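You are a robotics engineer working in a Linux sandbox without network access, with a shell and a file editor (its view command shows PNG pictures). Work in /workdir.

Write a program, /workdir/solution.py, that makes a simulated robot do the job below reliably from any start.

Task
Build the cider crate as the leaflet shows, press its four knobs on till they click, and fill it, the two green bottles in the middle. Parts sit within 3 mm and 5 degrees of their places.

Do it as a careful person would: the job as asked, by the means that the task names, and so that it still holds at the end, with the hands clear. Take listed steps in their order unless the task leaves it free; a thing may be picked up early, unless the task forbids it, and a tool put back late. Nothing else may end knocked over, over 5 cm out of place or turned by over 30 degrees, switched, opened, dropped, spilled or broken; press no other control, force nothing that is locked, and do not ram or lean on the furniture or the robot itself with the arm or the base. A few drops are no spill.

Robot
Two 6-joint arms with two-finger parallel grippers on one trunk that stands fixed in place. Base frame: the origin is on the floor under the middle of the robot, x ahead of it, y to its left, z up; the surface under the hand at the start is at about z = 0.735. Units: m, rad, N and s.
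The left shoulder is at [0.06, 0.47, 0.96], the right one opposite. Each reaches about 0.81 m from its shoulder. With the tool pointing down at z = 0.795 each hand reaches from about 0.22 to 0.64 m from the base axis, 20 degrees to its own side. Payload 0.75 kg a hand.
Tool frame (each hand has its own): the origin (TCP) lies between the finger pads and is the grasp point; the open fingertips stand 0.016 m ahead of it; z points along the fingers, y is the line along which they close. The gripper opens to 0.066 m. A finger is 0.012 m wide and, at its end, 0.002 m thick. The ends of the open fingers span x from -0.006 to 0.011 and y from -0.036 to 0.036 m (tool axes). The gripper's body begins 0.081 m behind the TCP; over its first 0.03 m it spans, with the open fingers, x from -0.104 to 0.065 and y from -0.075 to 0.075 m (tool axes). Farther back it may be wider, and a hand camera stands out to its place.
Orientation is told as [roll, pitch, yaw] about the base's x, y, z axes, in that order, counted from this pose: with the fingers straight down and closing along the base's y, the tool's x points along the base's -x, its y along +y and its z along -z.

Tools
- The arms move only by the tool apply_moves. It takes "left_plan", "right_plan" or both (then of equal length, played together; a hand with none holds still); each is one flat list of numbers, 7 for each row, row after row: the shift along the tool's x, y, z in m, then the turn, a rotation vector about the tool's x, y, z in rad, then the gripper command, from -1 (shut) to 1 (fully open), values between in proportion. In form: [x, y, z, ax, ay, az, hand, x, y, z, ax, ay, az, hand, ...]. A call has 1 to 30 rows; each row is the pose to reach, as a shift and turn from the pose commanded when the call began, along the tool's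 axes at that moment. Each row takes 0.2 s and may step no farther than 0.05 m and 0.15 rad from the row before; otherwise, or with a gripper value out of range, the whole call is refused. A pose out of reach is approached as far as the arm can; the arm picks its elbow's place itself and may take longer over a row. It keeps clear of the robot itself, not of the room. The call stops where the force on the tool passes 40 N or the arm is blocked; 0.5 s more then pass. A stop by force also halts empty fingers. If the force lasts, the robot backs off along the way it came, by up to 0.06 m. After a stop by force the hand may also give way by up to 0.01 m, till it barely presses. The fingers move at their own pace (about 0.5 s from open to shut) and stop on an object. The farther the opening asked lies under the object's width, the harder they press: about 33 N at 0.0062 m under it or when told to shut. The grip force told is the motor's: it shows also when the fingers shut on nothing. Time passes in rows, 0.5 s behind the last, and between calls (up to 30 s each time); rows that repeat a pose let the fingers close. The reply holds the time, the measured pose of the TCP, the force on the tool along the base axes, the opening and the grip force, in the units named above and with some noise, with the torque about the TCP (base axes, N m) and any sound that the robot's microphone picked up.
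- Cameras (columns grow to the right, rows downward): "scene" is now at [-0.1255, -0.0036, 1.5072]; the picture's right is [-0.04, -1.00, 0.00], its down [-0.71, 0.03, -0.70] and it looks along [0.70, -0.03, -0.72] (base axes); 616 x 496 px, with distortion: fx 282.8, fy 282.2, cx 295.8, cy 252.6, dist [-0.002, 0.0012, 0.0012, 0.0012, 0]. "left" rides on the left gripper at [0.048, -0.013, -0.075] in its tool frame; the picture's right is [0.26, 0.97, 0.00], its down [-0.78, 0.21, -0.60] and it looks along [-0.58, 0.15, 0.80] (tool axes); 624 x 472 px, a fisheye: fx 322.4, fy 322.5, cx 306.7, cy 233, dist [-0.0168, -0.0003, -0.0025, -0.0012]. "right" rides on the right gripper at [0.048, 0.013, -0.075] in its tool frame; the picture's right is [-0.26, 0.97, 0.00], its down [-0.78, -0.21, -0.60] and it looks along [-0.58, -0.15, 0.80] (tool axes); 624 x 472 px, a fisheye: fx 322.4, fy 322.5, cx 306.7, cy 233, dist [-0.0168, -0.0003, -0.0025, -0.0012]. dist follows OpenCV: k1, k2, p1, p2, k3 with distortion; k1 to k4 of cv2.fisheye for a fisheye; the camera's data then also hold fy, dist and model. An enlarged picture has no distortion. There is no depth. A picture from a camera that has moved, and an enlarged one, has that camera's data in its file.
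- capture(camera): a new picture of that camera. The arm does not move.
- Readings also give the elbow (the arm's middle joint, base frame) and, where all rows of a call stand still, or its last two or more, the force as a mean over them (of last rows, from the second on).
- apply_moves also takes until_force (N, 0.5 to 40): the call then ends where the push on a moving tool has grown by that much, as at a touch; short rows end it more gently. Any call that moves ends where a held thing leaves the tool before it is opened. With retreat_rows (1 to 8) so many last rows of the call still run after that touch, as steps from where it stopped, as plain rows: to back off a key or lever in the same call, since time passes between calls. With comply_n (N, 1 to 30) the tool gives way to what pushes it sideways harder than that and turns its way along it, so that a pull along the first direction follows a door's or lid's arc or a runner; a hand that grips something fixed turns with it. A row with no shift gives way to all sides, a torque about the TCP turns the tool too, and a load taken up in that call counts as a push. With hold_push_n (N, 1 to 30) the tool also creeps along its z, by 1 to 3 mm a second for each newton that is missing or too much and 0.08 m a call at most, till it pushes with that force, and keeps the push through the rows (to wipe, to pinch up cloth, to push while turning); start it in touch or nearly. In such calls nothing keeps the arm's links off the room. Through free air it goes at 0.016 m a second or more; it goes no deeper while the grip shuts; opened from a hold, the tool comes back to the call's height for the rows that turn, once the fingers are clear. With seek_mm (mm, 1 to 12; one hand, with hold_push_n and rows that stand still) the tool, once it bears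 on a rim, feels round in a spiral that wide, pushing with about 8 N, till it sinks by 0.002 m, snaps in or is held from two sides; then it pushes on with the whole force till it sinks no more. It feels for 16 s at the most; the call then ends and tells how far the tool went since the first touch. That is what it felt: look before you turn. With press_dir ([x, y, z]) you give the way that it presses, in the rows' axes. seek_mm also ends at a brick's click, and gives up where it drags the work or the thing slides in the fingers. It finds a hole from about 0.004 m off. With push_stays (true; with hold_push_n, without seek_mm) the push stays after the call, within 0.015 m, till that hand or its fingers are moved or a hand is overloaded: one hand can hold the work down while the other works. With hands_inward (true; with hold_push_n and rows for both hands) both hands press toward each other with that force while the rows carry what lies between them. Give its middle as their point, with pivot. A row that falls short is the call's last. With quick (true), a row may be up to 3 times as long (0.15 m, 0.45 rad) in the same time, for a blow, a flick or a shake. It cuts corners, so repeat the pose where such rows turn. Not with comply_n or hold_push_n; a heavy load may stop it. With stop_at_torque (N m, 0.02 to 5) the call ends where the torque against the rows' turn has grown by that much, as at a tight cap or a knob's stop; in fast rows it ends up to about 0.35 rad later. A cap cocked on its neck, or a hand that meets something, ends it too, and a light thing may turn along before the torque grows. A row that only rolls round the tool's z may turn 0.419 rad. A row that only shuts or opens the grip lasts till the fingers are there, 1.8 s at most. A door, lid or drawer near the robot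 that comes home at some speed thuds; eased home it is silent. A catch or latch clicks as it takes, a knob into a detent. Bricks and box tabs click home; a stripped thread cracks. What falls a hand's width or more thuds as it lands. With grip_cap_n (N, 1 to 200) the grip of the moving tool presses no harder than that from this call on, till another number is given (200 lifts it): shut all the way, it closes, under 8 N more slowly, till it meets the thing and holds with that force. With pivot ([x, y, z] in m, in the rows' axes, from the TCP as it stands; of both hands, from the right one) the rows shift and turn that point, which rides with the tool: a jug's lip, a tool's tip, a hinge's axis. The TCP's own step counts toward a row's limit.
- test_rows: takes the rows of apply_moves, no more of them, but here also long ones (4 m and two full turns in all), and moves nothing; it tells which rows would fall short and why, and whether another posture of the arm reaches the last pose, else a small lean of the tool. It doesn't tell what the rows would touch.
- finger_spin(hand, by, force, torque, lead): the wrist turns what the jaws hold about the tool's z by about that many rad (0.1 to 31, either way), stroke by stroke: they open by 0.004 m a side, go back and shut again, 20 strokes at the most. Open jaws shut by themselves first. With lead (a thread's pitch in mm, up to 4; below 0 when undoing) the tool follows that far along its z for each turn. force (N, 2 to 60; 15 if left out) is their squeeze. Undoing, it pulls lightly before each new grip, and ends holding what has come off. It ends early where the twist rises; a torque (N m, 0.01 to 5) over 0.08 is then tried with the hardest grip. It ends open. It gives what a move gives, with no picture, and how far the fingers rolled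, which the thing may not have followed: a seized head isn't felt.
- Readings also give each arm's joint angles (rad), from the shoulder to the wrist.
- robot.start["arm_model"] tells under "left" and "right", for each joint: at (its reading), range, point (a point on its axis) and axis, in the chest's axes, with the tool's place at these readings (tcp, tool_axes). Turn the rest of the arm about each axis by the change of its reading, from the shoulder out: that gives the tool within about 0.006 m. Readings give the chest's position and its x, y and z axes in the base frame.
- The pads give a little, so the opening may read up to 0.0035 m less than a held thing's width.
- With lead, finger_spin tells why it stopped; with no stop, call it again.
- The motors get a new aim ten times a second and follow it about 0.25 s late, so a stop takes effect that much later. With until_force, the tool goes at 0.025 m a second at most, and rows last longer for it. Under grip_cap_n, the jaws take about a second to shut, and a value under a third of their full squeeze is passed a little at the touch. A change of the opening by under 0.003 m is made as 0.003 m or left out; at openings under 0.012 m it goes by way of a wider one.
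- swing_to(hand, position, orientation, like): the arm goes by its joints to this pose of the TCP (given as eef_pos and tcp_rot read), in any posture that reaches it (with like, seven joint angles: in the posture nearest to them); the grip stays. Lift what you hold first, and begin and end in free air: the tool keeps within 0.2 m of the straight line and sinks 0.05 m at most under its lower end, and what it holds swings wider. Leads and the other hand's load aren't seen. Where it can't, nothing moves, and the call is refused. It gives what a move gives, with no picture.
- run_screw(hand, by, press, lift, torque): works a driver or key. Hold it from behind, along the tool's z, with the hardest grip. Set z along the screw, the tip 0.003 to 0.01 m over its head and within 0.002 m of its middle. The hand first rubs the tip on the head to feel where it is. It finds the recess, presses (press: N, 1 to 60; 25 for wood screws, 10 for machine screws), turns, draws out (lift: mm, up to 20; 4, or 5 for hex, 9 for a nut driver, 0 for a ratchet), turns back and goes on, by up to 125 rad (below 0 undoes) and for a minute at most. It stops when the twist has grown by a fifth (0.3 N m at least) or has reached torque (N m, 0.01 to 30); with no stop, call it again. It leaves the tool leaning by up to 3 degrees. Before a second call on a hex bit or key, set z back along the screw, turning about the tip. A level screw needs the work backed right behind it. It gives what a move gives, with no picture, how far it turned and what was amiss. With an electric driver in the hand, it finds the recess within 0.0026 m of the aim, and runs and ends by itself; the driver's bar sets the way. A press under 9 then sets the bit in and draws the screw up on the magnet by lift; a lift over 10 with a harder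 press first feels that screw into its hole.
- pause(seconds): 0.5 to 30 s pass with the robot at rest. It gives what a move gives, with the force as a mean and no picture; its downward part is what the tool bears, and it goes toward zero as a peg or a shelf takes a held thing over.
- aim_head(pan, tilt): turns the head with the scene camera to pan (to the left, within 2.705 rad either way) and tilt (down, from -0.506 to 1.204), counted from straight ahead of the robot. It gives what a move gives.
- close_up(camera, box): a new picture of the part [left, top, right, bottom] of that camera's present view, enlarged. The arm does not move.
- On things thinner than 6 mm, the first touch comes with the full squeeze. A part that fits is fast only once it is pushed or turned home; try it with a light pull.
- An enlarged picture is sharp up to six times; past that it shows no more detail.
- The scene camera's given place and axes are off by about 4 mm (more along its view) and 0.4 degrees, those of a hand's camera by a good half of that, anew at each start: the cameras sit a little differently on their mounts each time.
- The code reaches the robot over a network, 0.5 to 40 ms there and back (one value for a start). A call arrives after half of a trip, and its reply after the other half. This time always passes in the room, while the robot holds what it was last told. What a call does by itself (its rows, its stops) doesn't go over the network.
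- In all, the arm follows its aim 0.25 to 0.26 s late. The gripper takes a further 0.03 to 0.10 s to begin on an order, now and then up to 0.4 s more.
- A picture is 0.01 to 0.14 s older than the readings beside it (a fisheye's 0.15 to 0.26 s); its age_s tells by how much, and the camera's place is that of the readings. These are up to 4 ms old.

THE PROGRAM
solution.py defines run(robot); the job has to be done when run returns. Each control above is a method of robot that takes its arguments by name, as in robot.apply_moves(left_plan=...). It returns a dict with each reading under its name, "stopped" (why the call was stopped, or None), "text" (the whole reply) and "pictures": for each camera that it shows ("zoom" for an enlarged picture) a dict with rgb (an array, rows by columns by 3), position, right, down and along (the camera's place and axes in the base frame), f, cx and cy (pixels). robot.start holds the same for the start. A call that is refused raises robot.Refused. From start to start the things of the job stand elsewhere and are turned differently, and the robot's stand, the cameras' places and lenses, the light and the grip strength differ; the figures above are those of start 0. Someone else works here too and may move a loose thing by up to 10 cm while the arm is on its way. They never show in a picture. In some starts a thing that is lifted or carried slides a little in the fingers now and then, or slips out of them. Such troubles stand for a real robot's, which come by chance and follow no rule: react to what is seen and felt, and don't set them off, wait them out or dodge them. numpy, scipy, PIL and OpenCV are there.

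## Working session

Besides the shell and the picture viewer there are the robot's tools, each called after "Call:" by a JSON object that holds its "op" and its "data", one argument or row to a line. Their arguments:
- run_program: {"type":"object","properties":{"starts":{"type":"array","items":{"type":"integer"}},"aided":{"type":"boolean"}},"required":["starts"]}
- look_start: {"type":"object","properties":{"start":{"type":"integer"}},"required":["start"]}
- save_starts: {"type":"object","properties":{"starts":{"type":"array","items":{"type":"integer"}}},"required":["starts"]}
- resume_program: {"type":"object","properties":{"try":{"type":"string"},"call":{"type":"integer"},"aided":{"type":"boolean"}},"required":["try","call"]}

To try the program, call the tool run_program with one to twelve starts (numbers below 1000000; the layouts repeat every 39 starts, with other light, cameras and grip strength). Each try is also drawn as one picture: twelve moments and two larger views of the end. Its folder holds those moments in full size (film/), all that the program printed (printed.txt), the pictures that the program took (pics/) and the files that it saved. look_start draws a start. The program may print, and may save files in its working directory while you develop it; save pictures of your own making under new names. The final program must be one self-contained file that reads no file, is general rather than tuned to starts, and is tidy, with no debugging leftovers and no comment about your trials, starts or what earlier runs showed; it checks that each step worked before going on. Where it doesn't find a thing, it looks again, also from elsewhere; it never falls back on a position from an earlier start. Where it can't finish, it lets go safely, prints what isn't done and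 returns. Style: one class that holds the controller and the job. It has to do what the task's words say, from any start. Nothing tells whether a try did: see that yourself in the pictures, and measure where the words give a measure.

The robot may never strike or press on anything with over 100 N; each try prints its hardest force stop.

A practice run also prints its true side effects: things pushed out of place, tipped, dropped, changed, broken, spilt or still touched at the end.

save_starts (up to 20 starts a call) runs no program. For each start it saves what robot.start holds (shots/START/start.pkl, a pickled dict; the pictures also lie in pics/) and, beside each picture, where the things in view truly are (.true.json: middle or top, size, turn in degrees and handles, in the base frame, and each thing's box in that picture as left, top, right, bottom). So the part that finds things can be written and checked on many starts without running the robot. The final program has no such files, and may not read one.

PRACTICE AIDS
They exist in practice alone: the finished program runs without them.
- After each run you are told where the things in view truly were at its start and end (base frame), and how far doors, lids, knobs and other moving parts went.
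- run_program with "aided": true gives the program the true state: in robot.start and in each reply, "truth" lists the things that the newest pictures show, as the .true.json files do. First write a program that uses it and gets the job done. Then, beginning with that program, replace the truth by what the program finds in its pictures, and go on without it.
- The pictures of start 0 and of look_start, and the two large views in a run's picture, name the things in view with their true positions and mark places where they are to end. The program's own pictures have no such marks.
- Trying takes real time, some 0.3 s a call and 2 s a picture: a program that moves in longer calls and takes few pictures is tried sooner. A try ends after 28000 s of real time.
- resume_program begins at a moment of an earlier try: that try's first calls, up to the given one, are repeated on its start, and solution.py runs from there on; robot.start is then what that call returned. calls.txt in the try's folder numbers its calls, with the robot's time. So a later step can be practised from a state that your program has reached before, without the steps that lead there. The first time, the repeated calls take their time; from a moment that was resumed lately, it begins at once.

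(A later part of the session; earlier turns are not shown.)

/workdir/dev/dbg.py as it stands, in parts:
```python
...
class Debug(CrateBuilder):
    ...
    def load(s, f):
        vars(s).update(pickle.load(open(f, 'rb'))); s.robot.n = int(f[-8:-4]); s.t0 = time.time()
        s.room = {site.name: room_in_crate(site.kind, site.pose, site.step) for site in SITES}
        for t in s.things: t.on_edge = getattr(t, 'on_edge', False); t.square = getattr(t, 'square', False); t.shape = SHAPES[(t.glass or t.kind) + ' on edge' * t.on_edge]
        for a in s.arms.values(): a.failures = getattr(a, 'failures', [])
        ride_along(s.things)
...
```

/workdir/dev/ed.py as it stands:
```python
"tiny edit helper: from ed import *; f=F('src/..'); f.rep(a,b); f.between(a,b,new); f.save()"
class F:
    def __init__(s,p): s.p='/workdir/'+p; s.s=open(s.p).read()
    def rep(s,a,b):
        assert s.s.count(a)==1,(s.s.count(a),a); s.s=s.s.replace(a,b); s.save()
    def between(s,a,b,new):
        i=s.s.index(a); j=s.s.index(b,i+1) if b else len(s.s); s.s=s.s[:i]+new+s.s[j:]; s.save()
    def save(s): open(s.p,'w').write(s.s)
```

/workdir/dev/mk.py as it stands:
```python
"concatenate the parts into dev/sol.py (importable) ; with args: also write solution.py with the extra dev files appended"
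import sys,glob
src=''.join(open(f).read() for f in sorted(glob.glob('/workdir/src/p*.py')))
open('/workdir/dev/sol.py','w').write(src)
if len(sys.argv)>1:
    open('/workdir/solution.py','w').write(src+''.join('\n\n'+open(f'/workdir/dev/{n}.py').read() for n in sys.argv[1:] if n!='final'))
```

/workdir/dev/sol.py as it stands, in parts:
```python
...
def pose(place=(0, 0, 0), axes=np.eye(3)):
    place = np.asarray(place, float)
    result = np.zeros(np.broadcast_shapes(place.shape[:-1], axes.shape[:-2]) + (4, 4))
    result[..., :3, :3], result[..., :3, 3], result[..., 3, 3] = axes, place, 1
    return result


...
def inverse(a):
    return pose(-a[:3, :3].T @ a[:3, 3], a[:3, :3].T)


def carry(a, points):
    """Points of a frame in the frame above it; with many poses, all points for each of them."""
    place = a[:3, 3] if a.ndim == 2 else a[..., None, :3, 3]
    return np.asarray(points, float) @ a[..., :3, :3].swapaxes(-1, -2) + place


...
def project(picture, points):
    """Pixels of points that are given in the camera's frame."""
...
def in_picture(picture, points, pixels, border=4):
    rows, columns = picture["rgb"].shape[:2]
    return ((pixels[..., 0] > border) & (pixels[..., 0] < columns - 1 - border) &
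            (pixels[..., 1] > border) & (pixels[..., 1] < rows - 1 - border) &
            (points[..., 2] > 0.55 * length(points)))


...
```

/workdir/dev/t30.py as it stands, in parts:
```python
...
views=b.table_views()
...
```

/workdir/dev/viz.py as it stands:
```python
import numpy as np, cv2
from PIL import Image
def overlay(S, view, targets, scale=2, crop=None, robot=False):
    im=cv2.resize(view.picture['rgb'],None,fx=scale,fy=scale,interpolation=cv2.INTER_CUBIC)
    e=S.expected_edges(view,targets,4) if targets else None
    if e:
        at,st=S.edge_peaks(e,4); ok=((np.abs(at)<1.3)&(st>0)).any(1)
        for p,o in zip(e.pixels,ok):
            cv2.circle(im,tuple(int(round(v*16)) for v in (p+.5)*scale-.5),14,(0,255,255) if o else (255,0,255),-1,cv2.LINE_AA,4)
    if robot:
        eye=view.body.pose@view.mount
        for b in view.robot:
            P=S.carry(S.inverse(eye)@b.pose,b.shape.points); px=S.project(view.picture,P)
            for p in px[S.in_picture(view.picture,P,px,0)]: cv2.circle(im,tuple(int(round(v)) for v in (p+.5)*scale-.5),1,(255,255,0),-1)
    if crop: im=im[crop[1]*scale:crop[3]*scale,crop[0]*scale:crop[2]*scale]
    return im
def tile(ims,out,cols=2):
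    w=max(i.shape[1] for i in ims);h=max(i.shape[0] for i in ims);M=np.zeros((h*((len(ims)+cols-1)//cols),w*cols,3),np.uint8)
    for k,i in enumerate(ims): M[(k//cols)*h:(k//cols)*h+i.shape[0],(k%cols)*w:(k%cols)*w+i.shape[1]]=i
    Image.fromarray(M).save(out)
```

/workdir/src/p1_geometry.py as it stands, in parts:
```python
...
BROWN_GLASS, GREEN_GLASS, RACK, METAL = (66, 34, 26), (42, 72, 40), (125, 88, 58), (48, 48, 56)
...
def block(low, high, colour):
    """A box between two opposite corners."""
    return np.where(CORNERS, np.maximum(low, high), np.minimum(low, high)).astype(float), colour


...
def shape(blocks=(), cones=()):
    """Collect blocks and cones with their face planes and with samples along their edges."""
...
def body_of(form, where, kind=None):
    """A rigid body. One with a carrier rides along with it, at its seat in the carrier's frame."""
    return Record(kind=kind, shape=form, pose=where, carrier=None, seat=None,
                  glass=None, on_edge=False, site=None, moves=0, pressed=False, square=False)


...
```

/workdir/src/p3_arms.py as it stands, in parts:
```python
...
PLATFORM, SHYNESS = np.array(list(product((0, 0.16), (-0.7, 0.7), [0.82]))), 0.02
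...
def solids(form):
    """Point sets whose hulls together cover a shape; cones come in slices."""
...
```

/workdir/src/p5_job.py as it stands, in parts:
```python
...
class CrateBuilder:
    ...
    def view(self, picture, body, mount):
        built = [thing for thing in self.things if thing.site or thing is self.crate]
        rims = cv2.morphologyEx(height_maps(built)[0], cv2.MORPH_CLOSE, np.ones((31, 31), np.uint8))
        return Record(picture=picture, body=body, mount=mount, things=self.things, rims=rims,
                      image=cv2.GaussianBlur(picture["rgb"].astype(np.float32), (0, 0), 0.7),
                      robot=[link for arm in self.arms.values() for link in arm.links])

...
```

View /workdir/v/a.jpg

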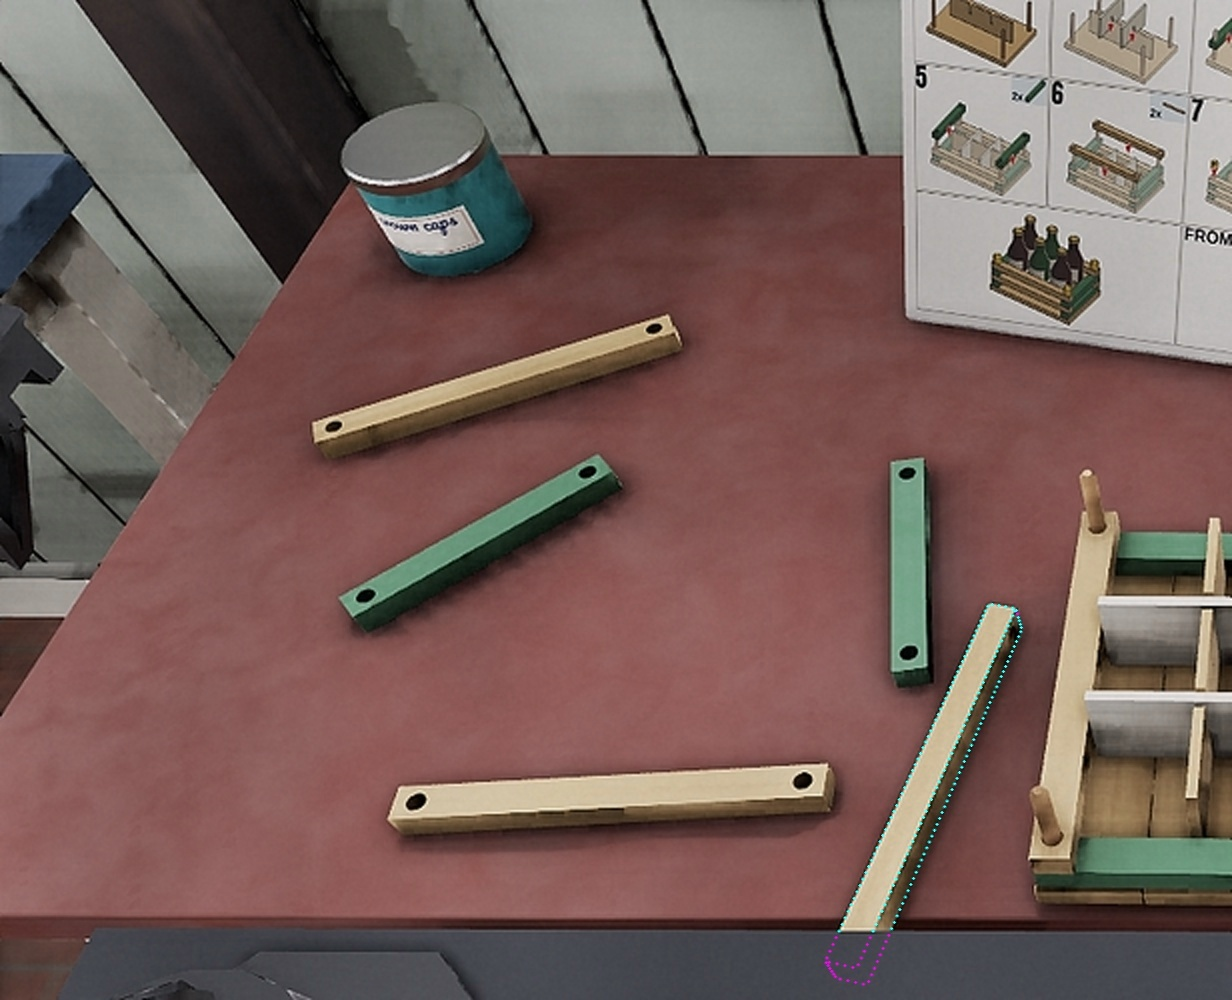

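```bash
cd /workdir; sed -n 1,24p src/p3_arms.py; sed -n 119,137p src/p3_arms.py; sed -n 1,41p src/p1_geometry.py; sed -n 205,258p src/p1_geometry.py; sed -n 296,321p src/p1_geometry.py
```

```text
# ---------------------------------------------------------------- arms

UPPER_ARM, FOREARM, HAND, CRANK = 0.3059, 0.300, 0.1997, 0.1957
FULL_OPENING = 0.066
FARTHEST = 0.592                        # from shoulder to wrist
EASY_BURDEN, TOP_BURDEN = 10.0, 10.7    # N m; past the second the shoulder's motor cannot lift
JOINT_LOW = np.array([-2.0, -1.6, 0.3, -2.4, 0.22, -2.9])
JOINT_HIGH = np.array([2.0, 1.2, 2.7, 2.4, 2.1, 2.9])
STIFFNESS = np.array([80.0, 265.0, 227.0, 55.0, 105.0, 55.0])       # N m per rad

# The robot's platform under its arms, the gap that the robot keeps to it, and the hand's corners.
PLATFORM, SHYNESS = np.array(list(product((0, 0.16), (-0.7, 0.7), [0.82]))), 0.02
KNUCKLES = np.array([(x, side * y, z) for side in (-1, 1) for x, y, z in (
    (-0.024, 0.075, -0.081), (0.030, 0.075, -0.081), (0.066, 0.030, -0.066), (-0.106, 0.028, -0.081))])

# An arm's errors: six joint offsets, a shift of its base, a lasting offset of the tool, and a
# passing one that holds only near the posture and load at which it was seen.
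ERROR_SPREAD = np.array([0.02, 0.025, 0.03, 0.05, 0.05, 0.05] + [0.005] * 3 +
                        [0.003] * 3 + [0.03] * 3 + [0.0012] * 3 + [0.005] * 3)
PASSING = slice(15, 21)


def stretch(arm, tools, load):
    """The cost of reaching so far with a load: 0 when easy, infinite when it is too much."""
    away, moment = length(wrist_of(arm, tools)), burden(arm, tools, load)
    cost = (np.maximum(away - 0.55, 0) / 0.024) ** 2 + (np.maximum(moment - EASY_BURDEN, 0) / 0.4) ** 2
    return np.where((away < FARTHEST) & (moment < TOP_BURDEN), cost, np.inf)


def strain(arm, tools, load):
    """How awkward tool poses are for an arm: by reach, by the joints' ranges and by the platform."""
    joints = joints_for(arm, tools)
    slack = np.minimum(joints - JOINT_LOW, JOINT_HIGH - joints) / (0.3, 0.2, 0.3, 1.3, 0.35, 1.2)
    gap, near = np.ones(slack.shape[:-1]), tools[..., 0, 3] < 0.36
    corners = carry(link_poses(arm, joints[near])[2], KNUCKLES) - PLATFORM.max(0) - SHYNESS
    gap[near] = corners.max(-1).min(-1) / 0.015
    slack = np.concatenate([slack, gap[..., None]], -1)
    cost = (np.clip(1 - slack, 0, None) ** 2).sum(-1) + stretch(arm, tools, load)
    return np.where((slack.min(-1) < 0) | (joints[..., 2] < CRANK + 0.4), np.inf, cost)


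"""Build the cider crate with two soft arms, guided by a model that is fitted to the pictures.

Every part has a model made of blocks and cones. The same models predict the edges that a
camera should see (to measure poses), and tell whether a hand has room (to plan moves).
Lengths are in metres, angles in radians; a pose is a 4 x 4 matrix in the base frame.
"""
from contextlib import suppress
from copy import copy, deepcopy
from functools import lru_cache
from itertools import product
from types import SimpleNamespace as Record

import cv2
import numpy as np
from scipy.optimize import linear_sum_assignment
from scipy.spatial.transform import Rotation

TABLE = 0.735
HANDS = ("left", "right")
UP = np.array([0.0, 0.0, 1.0])
DOWN = np.diag([-1.0, 1.0, -1.0])       # tool axes at roll = pitch = yaw = 0
EDGE_NOISE = 1.5                        # pixels; generous, since neighbouring samples err alike

# The kit. A part's origin is the middle of its underside, its x runs along its length.
FLOOR_TOP, BOARD_TOP, POST_TOP = 0.014, 0.0735, 0.100
POST_X, POST_Y, SLOT_X, CELL_X, CELL_Y = 0.110, 0.076, 0.034, 0.068, 0.034
SLAT_WIDTH, SLAT_HEIGHT = 0.022, 0.018
SLAT_LENGTH = {"long": 0.246, "short": 0.178}
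DIVIDER_HEIGHT, RACK_BED = 0.060, 0.008
KNOB_HEIGHT, KNOB_RADIUS = 0.024, 0.011
BOTTLE_HEIGHT, BOTTLE_RADIUS = 0.169, 0.0276

# Rough colours in top light; only the sense of the step across an edge is relied on.
RED, WOOD, POST, GREEN = (106, 70, 70), (222, 196, 142), (190, 143, 95), (88, 155, 118)
WHITE, YELLOW, HOLE = (225, 225, 228), (222, 190, 70), (30, 25, 18)
GOLD, BRASS = (225, 192, 105), (165, 125, 50)
BROWN_GLASS, GREEN_GLASS, RACK, METAL = (66, 34, 26), (42, 72, 40), (125, 88, 58), (48, 48, 56)


# ---------------------------------------------------------------- poses


SHAPES = {
    "crate": crate_shape(),
    "long": slat_shape("long", WOOD),
    "short": slat_shape("short", GREEN),
    "long on edge": slat_on_edge("long", WOOD),
    "short on edge": slat_on_edge("short", GREEN),
    "divider": shape([block((-0.064, -0.003, 0.030), (0.064, 0.003, DIVIDER_HEIGHT), WHITE),
                      block((-0.064, -0.003, 0), (-0.0036, 0.003, 0.030), WHITE),
                      block((0.0036, -0.003, 0), (0.064, 0.003, 0.030), WHITE)]),
    "knob": shape(cones=lathe([(0, 0), (KNOB_RADIUS, 0), (KNOB_RADIUS, 0.0197),
                               (0.007, KNOB_HEIGHT), (0, KNOB_HEIGHT)], YELLOW)),
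    "brown": bottle_shape(BROWN_GLASS),
    "green": bottle_shape(GREEN_GLASS),
    "rack": shape([block((-0.035, -0.048, 0), (0.035, 0.048, RACK_BED), RACK)] +
                  [block((x - 0.005, -0.043, RACK_BED), (x + 0.005, 0.043, 0.023), RACK)
                   for x in (-0.022, 0.022)]),
    "leaflet": shape([wedge((-0.212, 0.212, 0, 0.164, 0), (-0.212, 0.212, 0.156, 0.164, 0.26), WHITE)]),
}


@lru_cache(maxsize=None)
def hand_shape(opening_mm):
    """The fingers, their rail, the wrist, the camera and its housing, in the tool frame."""
    blocks = [block((-0.024, -0.075, -0.115), (0.030, 0.075, -0.081), METAL),
              block((-0.024, -0.026, -0.215), (0.028, 0.026, -0.115), METAL),
              block((-0.106, -0.028, -0.135), (-0.024, 0.028, -0.081), METAL),
              block((0.030, -0.030, -0.115), (0.066, 0.030, -0.066), METAL)]
    sections = np.array([(-0.0014, 0.0085, 0, 0.0018, 0.016), (-0.0125, 0.020, 0.0017, 0.014, -0.030),
                         (-0.017, 0.024, 0.002, 0.036, -0.046), (-0.024, 0.027, 0.002, 0.042, -0.081)])
    sections[:, 2:4] += opening_mm / 2000
    fingers = [wedge(*(sections[k:k + 2] * (1, 1, side, side, 1)), METAL)
               for k in range(3) for side in (-1, 1)]
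    form = shape(fingers + blocks)
    exact = form.points[:, 2] > -0.018      # only the fingers' ends are modelled well enough to fit
    form.points, form.tangents = form.points[exact], form.tangents[exact]
    return form


def link_shape(span, half_width):
    return shape([block((-half_width, -half_width, -0.03), (half_width, half_width, span), METAL)])


def body_of(form, where, kind=None):
    """A rigid body. One with a carrier rides along with it, at its seat in the carrier's frame."""
    return Record(kind=kind, shape=form, pose=where, carrier=None, seat=None,
                  glass=None, on_edge=False, site=None, moves=0, pressed=False, square=False)


def ride_along(bodies):
    for body in bodies:
        if body.carrier:
            body.pose = body.carrier.pose @ body.seat

def cast(bodies, origin, rays, rims=None):
    """Distance, shaded colour and body number (-1: the table) that each ray meets first.

    rims is a map of the heights below which the bodies form pits, which are the darker the deeper.
    """
    depth = np.where(rays[:, 2] < -1e-6, (TABLE - origin[2]) / np.minimum(rays[:, 2], -1e-6), 9.0)
    colour, owner = np.tile(np.array(RED, float), (len(rays), 1)), np.full(len(rays), -1)
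    for number, body in enumerate(bodies):
        to_middle = carry(body.pose, body.shape.middle) - origin
        along = rays @ to_middle
        near = np.flatnonzero(to_middle @ to_middle - along ** 2 < body.shape.radius ** 2)
        if not len(near):
            continue
        axes = body.pose[:3, :3]
        reach, normal, paint = hit_shape(body.shape, carry(inverse(body.pose), origin),
                                         rays[near] @ axes)
        won = reach < depth[near]
        light = 0.68 + 0.32 * (normal[won] @ axes[2])
        near = near[won]
        if rims is not None:
            points = origin + reach[won, None] * rays[near] + 0.004 * normal[won] @ axes.T
            light *= 0.15 + 0.85 * np.exp(np.minimum(points[:, 2] - read_map(rims, points), 0) / 0.015)
        depth[near], colour[near], owner[near] = reach[won], paint[won] * light[:, None], number
    return depth, colour, owner
```

```bash
cd /workdir; cat >> dev/t30.py <<'E'
v=views[0]; P=v.picture; eye=v.body.pose
for u,r in ((430,465),(100,464.5),(600,466),(430,458.5)):
    d=eye[:3,:3]@np.array([(u-P['cx'])/P['f'],(r-P['cy'])/P['f'],1]); print(u,r,[(eye[:3,3]+d*(z-eye[2,3])/d[2]).round(4).tolist() for z in (.735,.757,.78,.8,.82)])
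E
python dev/t30.py | tail -4; grep -n "\.robot\b" src/p1_geometry.py src/p2_finding.py; ls runs/050_start257/look_00*.jpg
```

```text
430 465 [[0.2268, 0.2638, 0.735], [0.2166, 0.2563, 0.757], [0.2058, 0.2483, 0.78], [0.1965, 0.2415, 0.8], [0.1872, 0.2346, 0.82]]
100 464.5 [[0.2279, 0.6313, 0.735], [0.2176, 0.6132, 0.757], [0.2068, 0.5942, 0.78], [0.1975, 0.5777, 0.8], [0.1881, 0.5612, 0.82]]
600 466 [[0.2254, 0.0746, 0.735], [0.2152, 0.0725, 0.757], [0.2045, 0.0703, 0.78], [0.1952, 0.0684, 0.8], [0.1859, 0.0664, 0.82]]
430 458.5 [[0.2347, 0.2653, 0.735], [0.2242, 0.2577, 0.757], [0.2132, 0.2498, 0.78], [0.2037, 0.2428, 0.8], [0.1942, 0.2359, 0.82]]
src/p1_geometry.py:404:    bodies = view.things + view.robot
src/p1_geometry.py:412:    others = [link for link in view.robot if all(link is not body for body in targets)]
src/p2_finding.py:50:        depth, _, owner = cast(view.things + view.robot, eye[:3, 3], unit(rays))
src/p2_finding.py:92:        clear = cast(view.things + view.robot, eye[:3, 3], unit(rays))[0] > length(rays) - 0.002
src/p2_finding.py:110:    bodies, rays = others + view.robot, (points[:, 1::3] - eye[:3, 3]).reshape(-1, 3)
runs/050_start257/look_0010.jpg
runs/050_start257/look_0014.jpg
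runs/050_start257/look_0018.jpg
runs/050_start257/look_0028.jpg
runs/050_start257/look_0036.jpg
runs/050_start257/look_0039.jpg
runs/050_start257/look_0050.jpg
runs/050_start257/look_0060.jpg
runs/050_start257/look_0063.jpg
runs/050_start257/look_0073.jpg
runs/050_start257/look_0081.jpg
runs/050_start257/look_0086.jpg
runs/050_start257/look_0094.jpg
```

```bash
cd /workdir; grep -n "PLATFORM" src/*.py; cat > dev/t31.py <<'E'
import sys; sys.path[:0]=['/workdir/dev']
from sv import *
ims=[]
for n in (10,18,117):
    before,pics=pickle.load(open('runs/050_start257/look_%04d.pkl'%n,'rb')); things,arms,head,crate,name,_=pickle.loads(before); arm=arms[name]
    im=pics[0]['rgb'].copy(); eye=arm.hand.pose@arm.mount
    for (x,z),c in zip(((.16,.88),(.187,.82),(.206,.78)),((255,0,0),(0,255,0),(0,128,255))):
        P=carry(inverse(eye),np.array([(x,y,z) for y in np.arange(-.6,.6,.01)])); px=project(pics[0],P)
        for p in px[in_picture(pics[0],P,px,0)]: cv2.circle(im,tuple(int(v) for v in p),1,c,-1)
    ims.append(im)
viz.tile(ims,'v/a.jpg',3)
E
python dev/t31.py
```

```text
src/p3_arms.py:14:PLATFORM, SHYNESS = np.array(list(product((0, 0.16), (-0.7, 0.7), [0.82]))), 0.02
src/p3_arms.py:131:    corners = carry(link_poses(arm, joints[near])[2], KNUCKLES) - PLATFORM.max(0) - SHYNESS
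src/p3_arms.py:211:    pieces = [PLATFORM] + [carry(body.pose, solid) for body in bodies for solid in solids(body.shape)]
```

View /workdir/v/a.jpg

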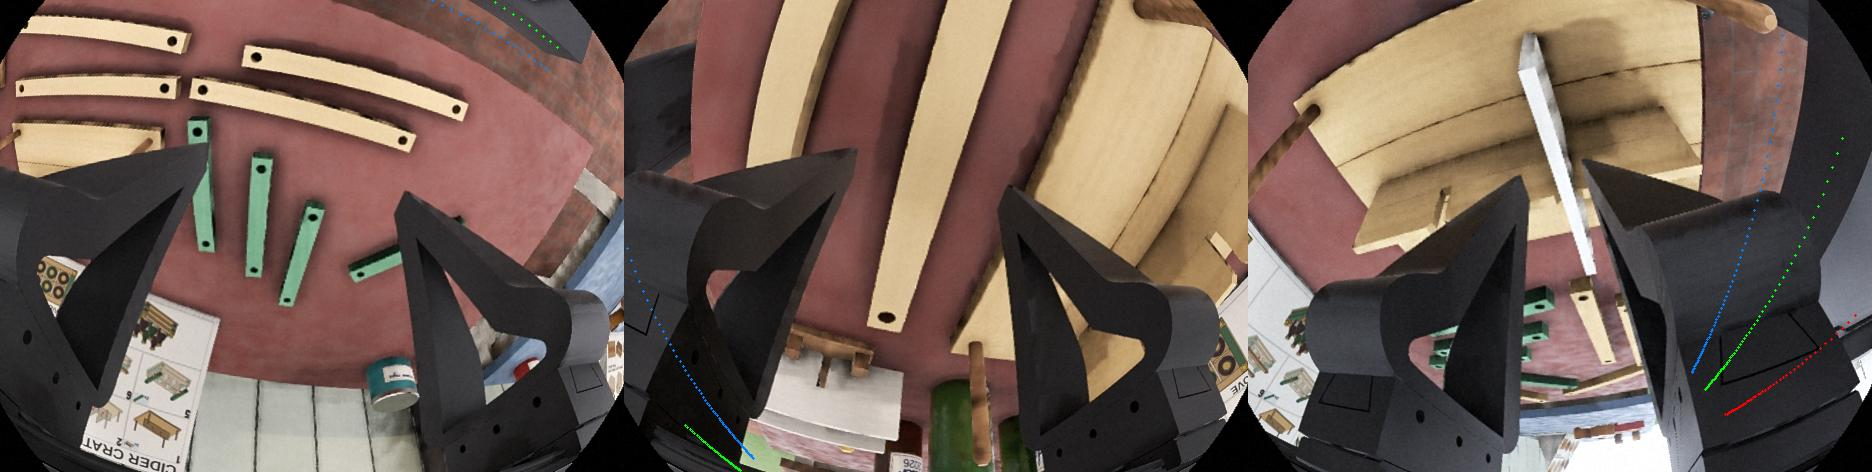

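```bash
cd /workdir; cat > dev/t31.py <<'E'
import sys; sys.path[:0]=['/workdir/dev']
from sv import *
ims=[]
for n in map(int,sys.argv[1:]):
    before,pics=pickle.load(open('runs/050_start257/look_%04d.pkl'%n,'rb')); things,arms,head,crate,name,_=pickle.loads(before); arm=arms[name]
    im=np.clip(pics[0]['rgb']*1.8,0,255).astype(np.uint8); eye=arm.hand.pose@arm.mount
    for z,c in zip((.82,.84,.86,.88),((0,255,0),(255,255,0),(0,255,255),(255,0,0))):
        x=.187-(z-.82)*.465
        P=carry(inverse(eye),np.array([(x,y,z) for y in np.arange(-.6,.6,.02)])); px=project(pics[0],P)
        for p in px[in_picture(pics[0],P,px,0)]: cv2.circle(im,tuple(int(v) for v in p),1,c,-1)
    ims.append(im)
viz.tile(ims,'v/a.jpg',3)
E
python dev/t31.py 10 14 117 94 163 289; sed -n 205,232p src/p3_arms.py
```

```text
    return result


def height_maps(bodies):
    """For each of the margins, the height below which a point comes too near to a body or the robot."""
    top = np.zeros(MAP_SIZE, np.float32)
    pieces = [PLATFORM] + [carry(body.pose, solid) for body in bodies for solid in solids(body.shape)]
    for piece in sorted(pieces, key=lambda points: points[:, 2].max()):
        cells = np.rint(16 * (piece[:, 1::-1] - MAP_CORNER[::-1]) / CELL).astype(np.int32)
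        cv2.fillConvexPoly(top, cv2.convexHull(cells), piece[:, 2].max(), shift=4)
    maps = [np.maximum(top, np.float32(TABLE - 0.001))]
    for margin, more in zip(MARGINS[1:], np.diff(MARGINS)):
        radius = round(more / CELL)
        disc = np.hypot(*np.indices((2 * radius + 1,) * 2) - radius) < radius + 0.3
        top = cv2.dilate(top, disc.astype(np.uint8))
        maps.append(np.maximum(top + np.float32(0.3 * margin), maps[0]))
    return np.array(maps)


def read_map(maps, points):
    cells = np.rint((points[..., :2] - MAP_CORNER) / CELL).astype(int)
    return maps[..., cells[..., 0].clip(0, MAP_SIZE[0] - 1), cells[..., 1].clip(0, MAP_SIZE[1] - 1)]


def crowding(maps, points):
    """Cost of how near each set of points comes to the bodies: infinite where it touches one."""
    return CROWDING[(points[..., 2] > read_map(maps, points)).all(-1).sum(0)]
```

View /workdir/v/a.jpg

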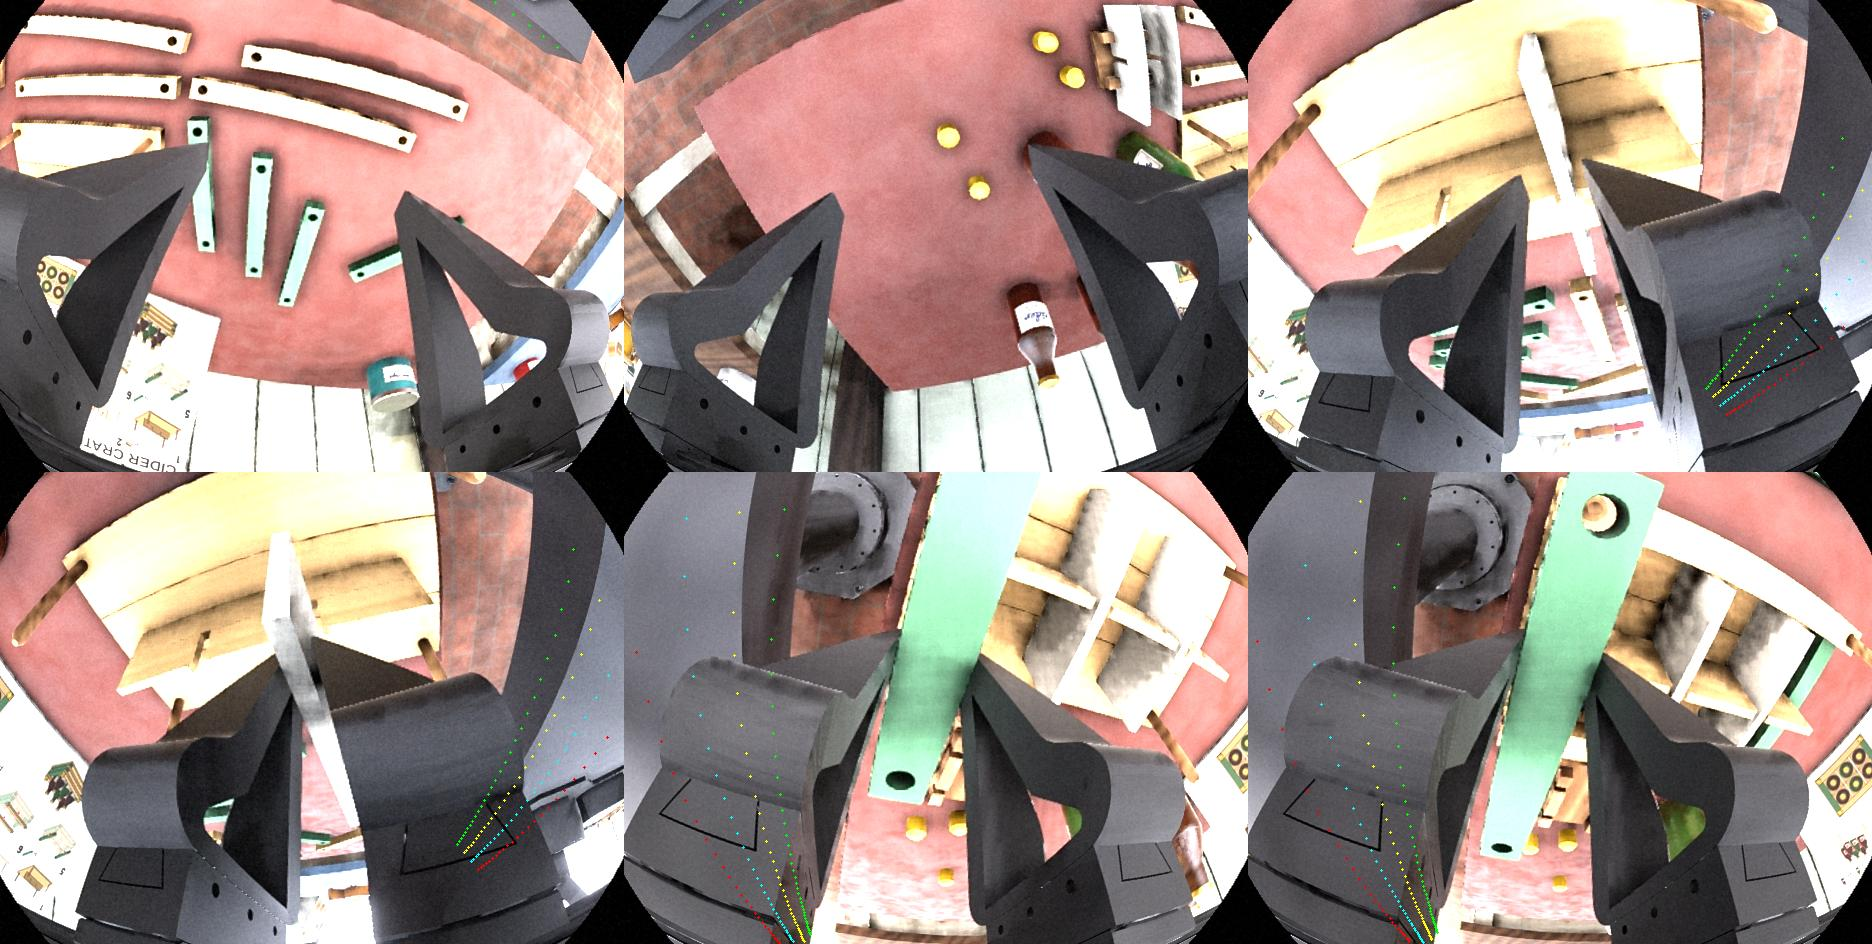

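```bash
cd /workdir; cp -r src dev/src_bak_13; sed -n 184,204p src/p3_arms.py; cat dev/kall; cat dev/k3.py | head -40
(time bash dev/kall > /tmp/kall_before.txt) 2>&1 | tail -3; cat /tmp/kall_before.txt | cut -c1-140 | tail -45
```

```text
# ---------------------------------------------------------------- room to move

MARGINS = np.array([0.0, 0.002, 0.004, 0.008, 0.014, 0.022])
CROWDING = np.array([np.inf, 3.0, 1.5, 0.7, 0.3, 0.1, 0.0])     # cost by the number of margins kept


def solids(form):
    """Point sets whose hulls together cover a shape; cones come in slices."""
    angle = np.linspace(0, 2 * np.pi, 12, endpoint=False)
    circle = 1.02 * np.column_stack([np.cos(angle), np.sin(angle), 0 * angle])
    result = []
    for corners in form.corners:
        lower, upper = corners[0::2], corners[1::2]
        count = 1 + int(length((upper - lower)[:, :2]).max() / 0.01)
        result += [np.vstack([lower + (upper - lower) * (k + j) / count for j in (0, 1)])
                   for k in range(count)]
    for x, y, z0, z1, r0, r1 in form.cones[:, :6]:
        count = 1 + int(min(abs(r1 - r0), z1 - z0) / 0.004)
        rims = [(x, y, z0 + (z1 - z0) * k / count) + (r0 + (r1 - r0) * k / count) * circle
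                for k in range(count + 1)]
        result += [np.vstack(pair) for pair in zip(rims, rims[1:])]
#!/bin/bash
cd /workdir; export OMP_NUM_THREADS=1
python dev/kin.py $(seq 0 2 38) > v/k1.txt 2>&1 & python dev/kin.py $(seq 1 2 37) > v/k2.txt 2>&1; wait
cat v/k1.txt v/k2.txt | sort -n | python -c "
import sys,re
for l in sys.stdin:
    p=l.split(); print(' '.join(p[:5]), len(re.findall(r'\)=(\d+)',l)), [int(v) for v in re.findall(r'\)=(\d+)',l) if int(v)<200], 'CR'*l.count('CRATE'), 'DEAD'*l.count('DEAD'), 'DRAG'*l.count('DRAG'), 'FAIL'+l.split('FAIL')[1].strip() if 'FAIL' in l else '', 'slide'*l.count('slide'), '@'*l.count('@'))
"
import sys,pickle,json,numpy as np,cv2
sys.path[:0]=['/workdir/dev']
import sol,viz
from sol import *
np.set_printoptions(precision=1,suppress=True)
before,pics=pickle.load(open('runs/050_start254/look_0623.pkl','rb'))
def setup(d,n,pos,rot,opening,crate_at):
    things,arms,head,crate,name,beliefs=pickle.loads(before)
    b=CrateBuilder.__new__(CrateBuilder); b.things,b.arms,b.head,b.crate=things,arms,head,crate; arm=arms['right']
    arm.reading=pose(pos,Rotation.from_euler('xyz',rot).as_matrix()@DOWN); arm.joints=joints_of(arm,arm.reading); arm.opening=opening; b.update_links(arm)
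    p=json.load(open(f'runs/{d}/pics/{n}_right.json')); p['rgb']=cv2.imread(f'runs/{d}/pics/{n}_right.png')[...,::-1].copy()
    crate.pose=upright(*crate_at[:2],TABLE,yaw_of(crate.pose)+wrap(np.radians(crate_at[2])-yaw_of(crate.pose),np.pi)); ride_along(things)
    return b,arm,b.view(p,arm.hand,arm.mount)
if __name__=='__main__':
  out=[]
  for args in (('054_start254',641,[0.2885,-0.6247,0.8675],[-0.037,-0.74,-1.812],.0209,(.3985,-.7037,0)),('053_start254',646,[0.2917,-0.6242,0.8507],[-0.012,-0.74,-1.836],.0194,(.401,-.7065,1))):
    b,arm,v=setup(*args); k=arm.held; seat=k.seat; post=b.crate.pose@SITE_NAMED[(5,0.11,-0.076)].pose
    f=fit_poses([v],[t for t in b.parts() if t is not k]+[arm.hand],[belief(arm.hand,[.005]*3+[.02]*3)],(30,12)); ride_along(b.things)
    print('nominal knob - post, in tool axes',1e3*arm.hand.pose[:3,:3].T@((k.pose-post)[:3,3]*(1,1,0)),'height',1e3*(k.pose-post)[2,3],'crate',agreement(f,b.crate),'hand',agreement(f,arm.hand))
    hand=arm.hand.pose
    for sw in (0,-.3,.3,-.6,.6):
        k.pose=hand@pose(axes=about(1,sw))@seat
        f=fit_poses([v],[k],[belief(arm.hand,.01*IN_HAND),belief(arm.hand,[.004,.0006,.004,.01,.15,.01],k)],(30,12))
        print(sw,'agree %.2f found %.0f'%(agreement(f,k),np.trace(f.found[id(k)])),'vs post',1e3*(k.pose-post)[:3,3],'tilt %.0f'%np.degrees(tilt_of(k.pose)),'slide in tool',1e3*(inverse(hand)@k.pose-seat)[:3,3])
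    k.pose=hand@seat; out.append(viz.overlay(sol,v,b.parts()+[arm.hand],3,(200,40,440,280)))
  viz.tile(out,'v/a.png')
Still running in the background as job /tmp/bash_jobs.1000/6090daf165b1 (pid 5538).
```

```bash
cd /workdir; nproc; uptime; wc -l v/k1.txt v/k2.txt
```

```text
2
 09:50:11 up  3:05,  0 users,  load average: 2.02, 2.02, 1.53
   19 v/k1.txt
   17 v/k2.txt
   36 total
```

```bash
cd /workdir; cp v/k1.txt v/k1_before.txt; cp v/k2.txt v/k2_before.txt; cut -c1-110 /tmp/kall_before.txt; tail -3 /tmp/bash_jobs.1000/6090daf165b1/stderr; cat dev/kin.py | head -60
```

```text
0 51s 27 worst 4.5 4 [34] CR     
1 44s 27 worst 5.3 4 [34] CR     
2 48s 29 worst 10.5 4 [53] CR     
3 47s 27 worst 4.5 4 [35, 136] CR     
4 79s 31 worst 5.8 4 [50, 55, 157] CR    slideslide @@@
5 72s 33 worst 8.0 4 [63, 63] CR    slideslide 
6 59s 27 worst 4.8 4 [55, 38] CR    slide 
7 63s 30 worst 3.4 4 [38] CR     @@@
8 36s 30 worst 4.0 4 [42] CR  DRAG  slide @@
9 68s 32 worst 6.3 4 [54, 54, 56] CR    slide 
10 43s 29 worst 6.6 4 [50] CR    slideslide 
11 79s 30 worst 6.3 4 [42, 46] CR    slide @@@
12 65s 27 worst 4.4 4 [57, 36] CR    slide 
13 78s 30 worst 8.7 4 [59, 59] CR    slideslide 
14 48s 30 worst 3.6 4 [39] CR     @@@
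15 57s 27 worst 7.6 4 [40] CR    slide 
16 72s 30 worst 4.0 4 [42] CR    slide @@@
17 76s 30 worst 5.7 4 [46, 45, 45, 45] CR     
18 52s 30 worst 9.9 4 [65] CR    slide 
19 57s 29 worst 6.0 4 [41, 41, 41] CR     
20 47s 30 worst 5.2 4 [40] CR    slide 
21 61s 29 worst 4.1 4 [34] CR     @@
22 51s 33 worst 10.0 4 [77, 70] CR    slideslideslide @@@@@@
23 115s 30 worst 6.1 8 [48, 54, 38, 38, 44, 140, 51] CR    slide @@@
24 74s 30 worst 10.7 4 [62, 63, 62, 64] CR    slide 
25 68s 32 worst 8.5 8 [67, 49, 68] CR    slideslideslide @@@@@
26 68s 29 worst 3.5 4 [39, 141] CR     @@
27 62s 31 worst 6.4 4 [50, 50, 50] CR    slideslide 
28 58s 27 worst 5.6 4 [55, 38, 140] CR    slide 
29 49s 27 worst 4.9 4 [50, 36] CR    slide 
30 67s 30 worst 4.3 4 [42, 146] CR    slide @@@
31 44s 30 worst 7.8 4 [43] CR  DRAG   
32 57s 27 worst 5.3 4 [65, 39] CR    slide 
33 82s 31 worst 7.8 4 [52, 53, 153] CR    slide @@@
34 120s 36 worst 12.3 32 [68, 88, 70, 91, 68] CRCR    slideslide @@@@@@@
35 219s 33 worst 6.4 20 [67, 48, 51, 53, 64, 48, 51, 53, 65, 48, 50, 51, 53, 65, 48, 51, 53] CRCR    slideslid
36 61s 29 worst 3.4 4 [35, 137] CR     @@
37 112s 29 worst 9.2 34 [30, 33] CRCR DEAD   slideslide 
38 54s 27 worst 4.6 4 [52, 36, 137] CR    slide 
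"planner on a layout, with perfect arms and no vision"
import sys,pickle,time; sys.path[:0]=['/workdir/dev']
from sol import *
def w(T): return '(%.3f %.3f %.0f)'%(*T[:2,3],np.degrees(yaw_of(T)))
class Kin(CrateBuilder):
    def __init__(s,n):
        st=pickle.load(open(f'/workdir/shots/{n}/start.pkl','rb')); super().__init__(Record(start=st)); s.log=[]
        L,table=pickle.load(open(f'/workdir/lay/{n}.pkl','rb')); s.table=table.astype(np.float32)
        for k,g,P in L:
            o=body_of(SHAPES[g or k],P,k); o.glass=g
            s.things.append(o)
        s.crate=s.all_of('crate')[0]; rng=np.random.default_rng(n)
        for a in s.arms.values(): s.follow(a,[joints_for(a,s.rest_pose(a))])
    def follow(s,arm,joints,free=True,push=0):
        arm.joints=np.array(joints[-1]); arm.opening=KIT[arm.held.kind].width if arm.held else arm.grip; arm.reading=link_poses(arm,arm.joints)[2]; s.update_links(arm)
    def lower(s,arm,frame,goal,stops,span): s.follow(arm,[joints_for(arm,goal@inverse(frame))]); return 0
    def set_grip(s,arm,o): arm.grip=o; arm.opening=o or s.way.spec.width
    def press(s,knob): knob.pressed=True
    def rehearse(s,st,p,lim):
        t=time.time(); r=super().rehearse(st,p,lim); s.log.append('{%s%s=%.0f %.0fs}'%('P'*int(p),w(st),r,time.time()-t)); return r
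    def look(s,arm,beliefs=(),scene=None): return Record(found={id(t):99*np.eye(3) for t in s.things},expected={id(t):99*np.eye(3) for t in s.things})
    def inspect(s,way,base,target): return 0
    def measure_held(s,arm,bases): pass
    def drag(s,t): p=t.pose; super().drag(t); s.log.append('DRAG'+t.kind+w(p)+w(t.pose))
    def survey(s): pass
    def slide_down(s,arm,goal): return 0
    def square_up(s,d): d.square=True
    def transfer(s,way):
        s.way=way; lean=np.degrees(np.pi-tilt_of(way.grip)); a=way.arm
        far=max(length(wrist_of(a,T)) for T in (raised(way.thing.pose@way.grip,.03),raised(way.goal@way.grip,way.rise)))
        tag=(way.thing.kind[:2] if way.final else '@'*bool(way.site)+way.thing.kind.upper())
        s.log.append('%s%s%.0f:%.1f'%(tag,'<>'[a.name=='right'],lean,way.cost)+('' if way.site else w(way.thing.pose)+w(way.goal))+('!%.3f'%far if far>.583 else '')+('~slide' if burden(a,way.thing.pose@way.grip,s.weight(way.thing))>TOP_BURDEN else ''))
        s.worst=max(getattr(s,'worst',0),way.cost); super().transfer(way)
if __name__=='__main__':
  for n in map(int,sys.argv[1:]):
    t=time.time(); b=Kin(n); k=0
    fails=0
    while b.open_sites() and k<60 and fails<3:
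        try: b.advance(); k+=1
        except RuntimeError as e: b.log.append('DEAD '+b.open_sites()[0].kind); b.station=None; fails+=1
    if b.open_sites(): b.log.append('FAIL %d'%len(b.open_sites()))
    print(n,'%.0fs'%(time.time()-t),k,'worst %.1f'%getattr(b,'worst',0),' '.join(b.log),flush=True)
```

```bash
cd /workdir; python - <<'E'
import sys; sys.path.insert(0,'/workdir/dev')
from ed import *
f=F('src/p3_arms.py')
f.rep('''PLATFORM, SHYNESS = np.array(list(product((0, 0.16), (-0.7, 0.7), [0.82]))), 0.02
''','''PLATFORM = body_of(shape([block((0, -0.7, 0.795), (0.180, 0.7, 0.836), METAL)]), pose())
SHYNESS = np.array([0, 0.02, 0.004])
''')
f.rep('KNUCKLES) - PLATFORM.max(0) - SHYNESS','KNUCKLES) - PLATFORM.shape.high - SHYNESS')
f.rep('''pieces = [PLATFORM] + [carry(body.pose, solid) for body in bodies for solid in solids(body.shape)]''','''pieces = [carry(body.pose, solid) for body in (PLATFORM, *bodies) for solid in solids(body.shape)]''')
f=F('src/p5_job.py')
f.rep('robot=[link for arm in self.arms.values() for link in arm.links])','robot=[PLATFORM] + [link for arm in self.arms.values() for link in arm.links])')
E
python dev/mk.py; python dev/t30.py | head -14 | tail -8; sed -n 143,173p src/p1_geometry.py; sed -n 56,137p src/p4_kit.py
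```

```text
['long']
   long (0.305 0.420 -86) -> (0.306 0.419 -86) 286/287 0.99 [0. 0. 0. 0. 0. 0.]
   long (0.645 0.603 117) -> (0.649 0.601 117) 207/208 0.97 [0. 0. 0. 0. 0. 0.]
['(0.324 0.236 -12)']
   long (0.324 0.236 -12) -> (0.317 0.236 -13) 284/287 0.95 [0. 0. 0. 0. 0. 0.]
   long (0.306 0.419 -86) -> (0.306 0.419 -86) 286/287 0.99 [0. 0. 0. 0. 0. 0.]
   long (0.649 0.601 117) -> (0.649 0.601 117) 208/208 0.98 [0. 0. 0. 0. 0. 0.]
   long (0.317 0.236 -13) -> (0.317 0.236 -13) 284/287 0.95 [0. 0. 0. 0. 0. 0.]
def shape(blocks=(), cones=()):
    """Collect blocks and cones with their face planes and with samples along their edges."""
    cones = np.array(cones, float).reshape(-1, 9)
    normals, offsets, points, tangents = [], [], [np.zeros((0, 3))], [np.zeros((0, 3))]
    for corners, _ in blocks:
        for face in BLOCK_FACES:
            a, b, c, d = corners[face]
            normal = unit(np.cross(d - a, c - b))
            normal *= np.sign(normal @ (corners[face].mean(0) - corners.mean(0)))
            normals.append(normal)
            offsets.append((corners @ normal).max())
        for a, b in BLOCK_EDGES:
            span = corners[b] - corners[a]
            count = int(round(length(span) / 0.004))
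            points.append(corners[a] + np.outer((np.arange(count) + 0.5) / max(count, 1), span))
            tangents.append(np.tile(unit(span), (count, 1)))
    rims = {(x, y, round(z, 3), r): z for x, y, z0, z1, r0, r1 in cones[:, :6]
            for z, r in ((z0, r0), (z1, r1)) if r > 0.002}
    for (x, y, _, radius), z in rims.items():
        angle = np.linspace(0, 2 * np.pi, int(10 + radius * 1100), endpoint=False)
        cos, sin, flat = np.cos(angle), np.sin(angle), np.zeros_like(angle)
        points.append(np.stack([x + radius * cos, y + radius * sin, z + flat], 1))
        tangents.append(np.stack([-sin, cos, flat], 1))
    points = np.concatenate(points)
    low, high = points.min(0), points.max(0)
    return Record(normals=np.reshape(normals, (-1, 6, 3)), offsets=np.reshape(offsets, (-1, 6)),
                  colours=np.array([colour for _, colour in blocks], float), cones=cones,
                  corners=[corners for corners, _ in blocks], points=points,
                  tangents=np.concatenate(tangents), low=low, high=high,
                  middle=(low + high) / 2, radius=length(high - low) / 2 + 0.002)

HEAVY = 2.0                             # N


def grips_for(kind):
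    """The tool poses, in a thing's own frame, at which it may be held, and what each costs."""
    spec = KIT[kind]
    offset, lean = (grid.ravel() for grid in np.meshgrid(spec.offsets, np.radians(spec.leans)))
    tips = np.column_stack([offset, 0 * offset, spec.grip + 0.005 * np.sin(lean)])
    tools = tool_at(tips, 0.0, lean) @ pose((-0.0035, 0, -0.016))
    tools[:, 0, 3] += 0.011 * np.sin(lean)
    return tools, (10 + 15 * spec.weight) * np.abs(offset) + 1.5 * lean ** 2


def turns_of(kind):
    """The turns about its upright axis that leave a thing looking the same."""
    count = 24 if kind in ROUND else 2
    return upright(0, 0, 0, np.linspace(0, 2 * np.pi, count, endpoint=False))


def all_grips(kind):
    """The tool poses for every turn (rows) and grip (columns) of a thing, and the grips' costs."""
    grips, costs = grips_for(kind)
    return turns_of(kind)[:, None] @ grips, costs


def room_in_crate(kind, where, step):
    """For all grips on a thing in the crate, the cost of the hand's want of room at that step."""
    frame = upright(0.5, 0, TABLE)
    built = [body_of(SHAPES[site.glass or site.kind], frame @ site.pose) for site in SITES if site.step < step]
    hand = hand_skin(round(1000 * (KIT[kind].width + FINGER_ROOM)))
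    maps = height_maps([body_of(SHAPES["crate"], frame), *built])
    return crowding(maps, carry(frame @ where @ all_grips(kind)[0], hand))


def rough_effort(arm, kind, places, room, rise, tops=None):
    """The cost of holding a thing above many places (rows) in each grip, by reach and by tall things."""
    grips, costs = all_grips(kind)
    usable = np.isfinite(costs + room) & np.ones(grips.shape[:2], bool)
    tools = raised(places, rise)[:, None] @ grips[usable]
    costs = (np.broadcast_to(costs + room, usable.shape)[usable] + stretch(arm, tools, KIT[kind].weight) +
             (np.maximum(0.34 - length(wrist_of(arm, tools)), 0) / 0.05) ** 2)
    if tops is not None:
        palms = carry(tools, [(-0.02, 0, -0.1)])[..., 0, :]
        low = (tops < palms[..., 2].min(initial=np.inf) - rise - 0.04).astype(np.uint8)
        costs[CELL * read_map(cv2.distanceTransform(low, cv2.DIST_L2, 5), palms) < 0.095] = np.inf
    result = np.full((len(places), *usable.shape), np.inf)
    result[:, usable] = costs
    return result.min(1)


def alike(a, b, distance):
    """Whether two poses of the crate are much the same, either way round."""
    return length((a - b)[:3, 3]) < distance and abs(wrap(yaw_of(a) - yaw_of(b), np.pi)) < 9 * distance


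def footprint(form, frames, half=None):
    """Middles, axes and half sizes of a shape's outline on the table, or of a patch round it."""
    half = (form.high - form.low)[:2] / 2 if half is None else np.array(half)
    return carry(frames, [form.middle])[..., 0, :2], frames[..., :2, :2], half + 0.006


def overlap(many, one):
    (middles, axes, half), (middle, other_axes, other_half) = many, one
    gap, mixed = middles - middle, np.abs(axes.swapaxes(-1, -2) @ other_axes)
    return ((np.abs(np.einsum("...i,...ij->...j", gap, axes)) < half + mixed @ other_half).all(-1) &
            (np.abs(gap @ other_axes) < other_half + half @ mixed).all(-1))


def in_the_way(thing, frames, other):
    """At which of the frames a thing would overlap another, or leave no room to grip either."""
    mine = footprint(thing.shape, frames), footprint(thing.shape, frames, KIT[thing.kind].room)
    theirs = footprint(other.shape, other.pose), footprint(other.shape, other.pose, KIT[other.kind].room)
    return overlap(mine[0], theirs[0]) | overlap(mine[1], theirs[0]) | overlap(mine[0], theirs[1])


def spots_on(table, form, spacing, headings):
    """A grid of poses at which a shape stands wholly on the table, and its middle well inside."""
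    grid = np.meshgrid(np.arange(0.24, 0.6, spacing), np.arange(-0.7, 0.7, spacing),
                       np.arange(headings) * np.pi / headings)
    frames = upright(grid[0].ravel(), grid[1].ravel(), TABLE, grid[2].ravel())
    corners = carry(frames, np.where(CORNERS, form.high, form.low))
    return frames[(read_map(table, corners).min(-1) > 0.004) & (read_map(table, frames[:, :3, 3]) > 0.04)]Traceback (most recent call last):
  File "/workdir/dev/t30.py", line 23, in <module>
    p=sightings(views,'long',b.table,7)[0]
      ~~~~~~~~~~~~~~~~~~~~~~~~~~~~~~~~~^^^
IndexError: list index out of range
```

```bash
cd /workdir; python - <<'E'
import sys; sys.path.insert(0,'/workdir/dev')
from ed import *
f=F('src/p3_arms.py')
f.rep('''# The robot's platform under its arms, the gap that the robot keeps to it, and the hand's corners.
PLATFORM = body_of(shape([block((0, -0.7, 0.795), (0.180, 0.7, 0.836), METAL)]), pose())
SHYNESS = np.array([0, 0.02, 0.004])
''','''# The robot's platform under its arms, and the corners of the hand that the robot keeps off it.
PLATFORM = body_of(shape([block((0, -0.72, 0.80), (0.18, 0.72, 0.84), METAL)]), pose())
''')
f.rep('KNUCKLES) - PLATFORM.shape.high - SHYNESS','KNUCKLES) - PLATFORM.shape.high')
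E
python dev/mk.py; bash dev/kall > /tmp/kall_after.txt
```

```text
Still running in the background as job /tmp/bash_jobs.1000/e403423fe62a (pid 5920).
```

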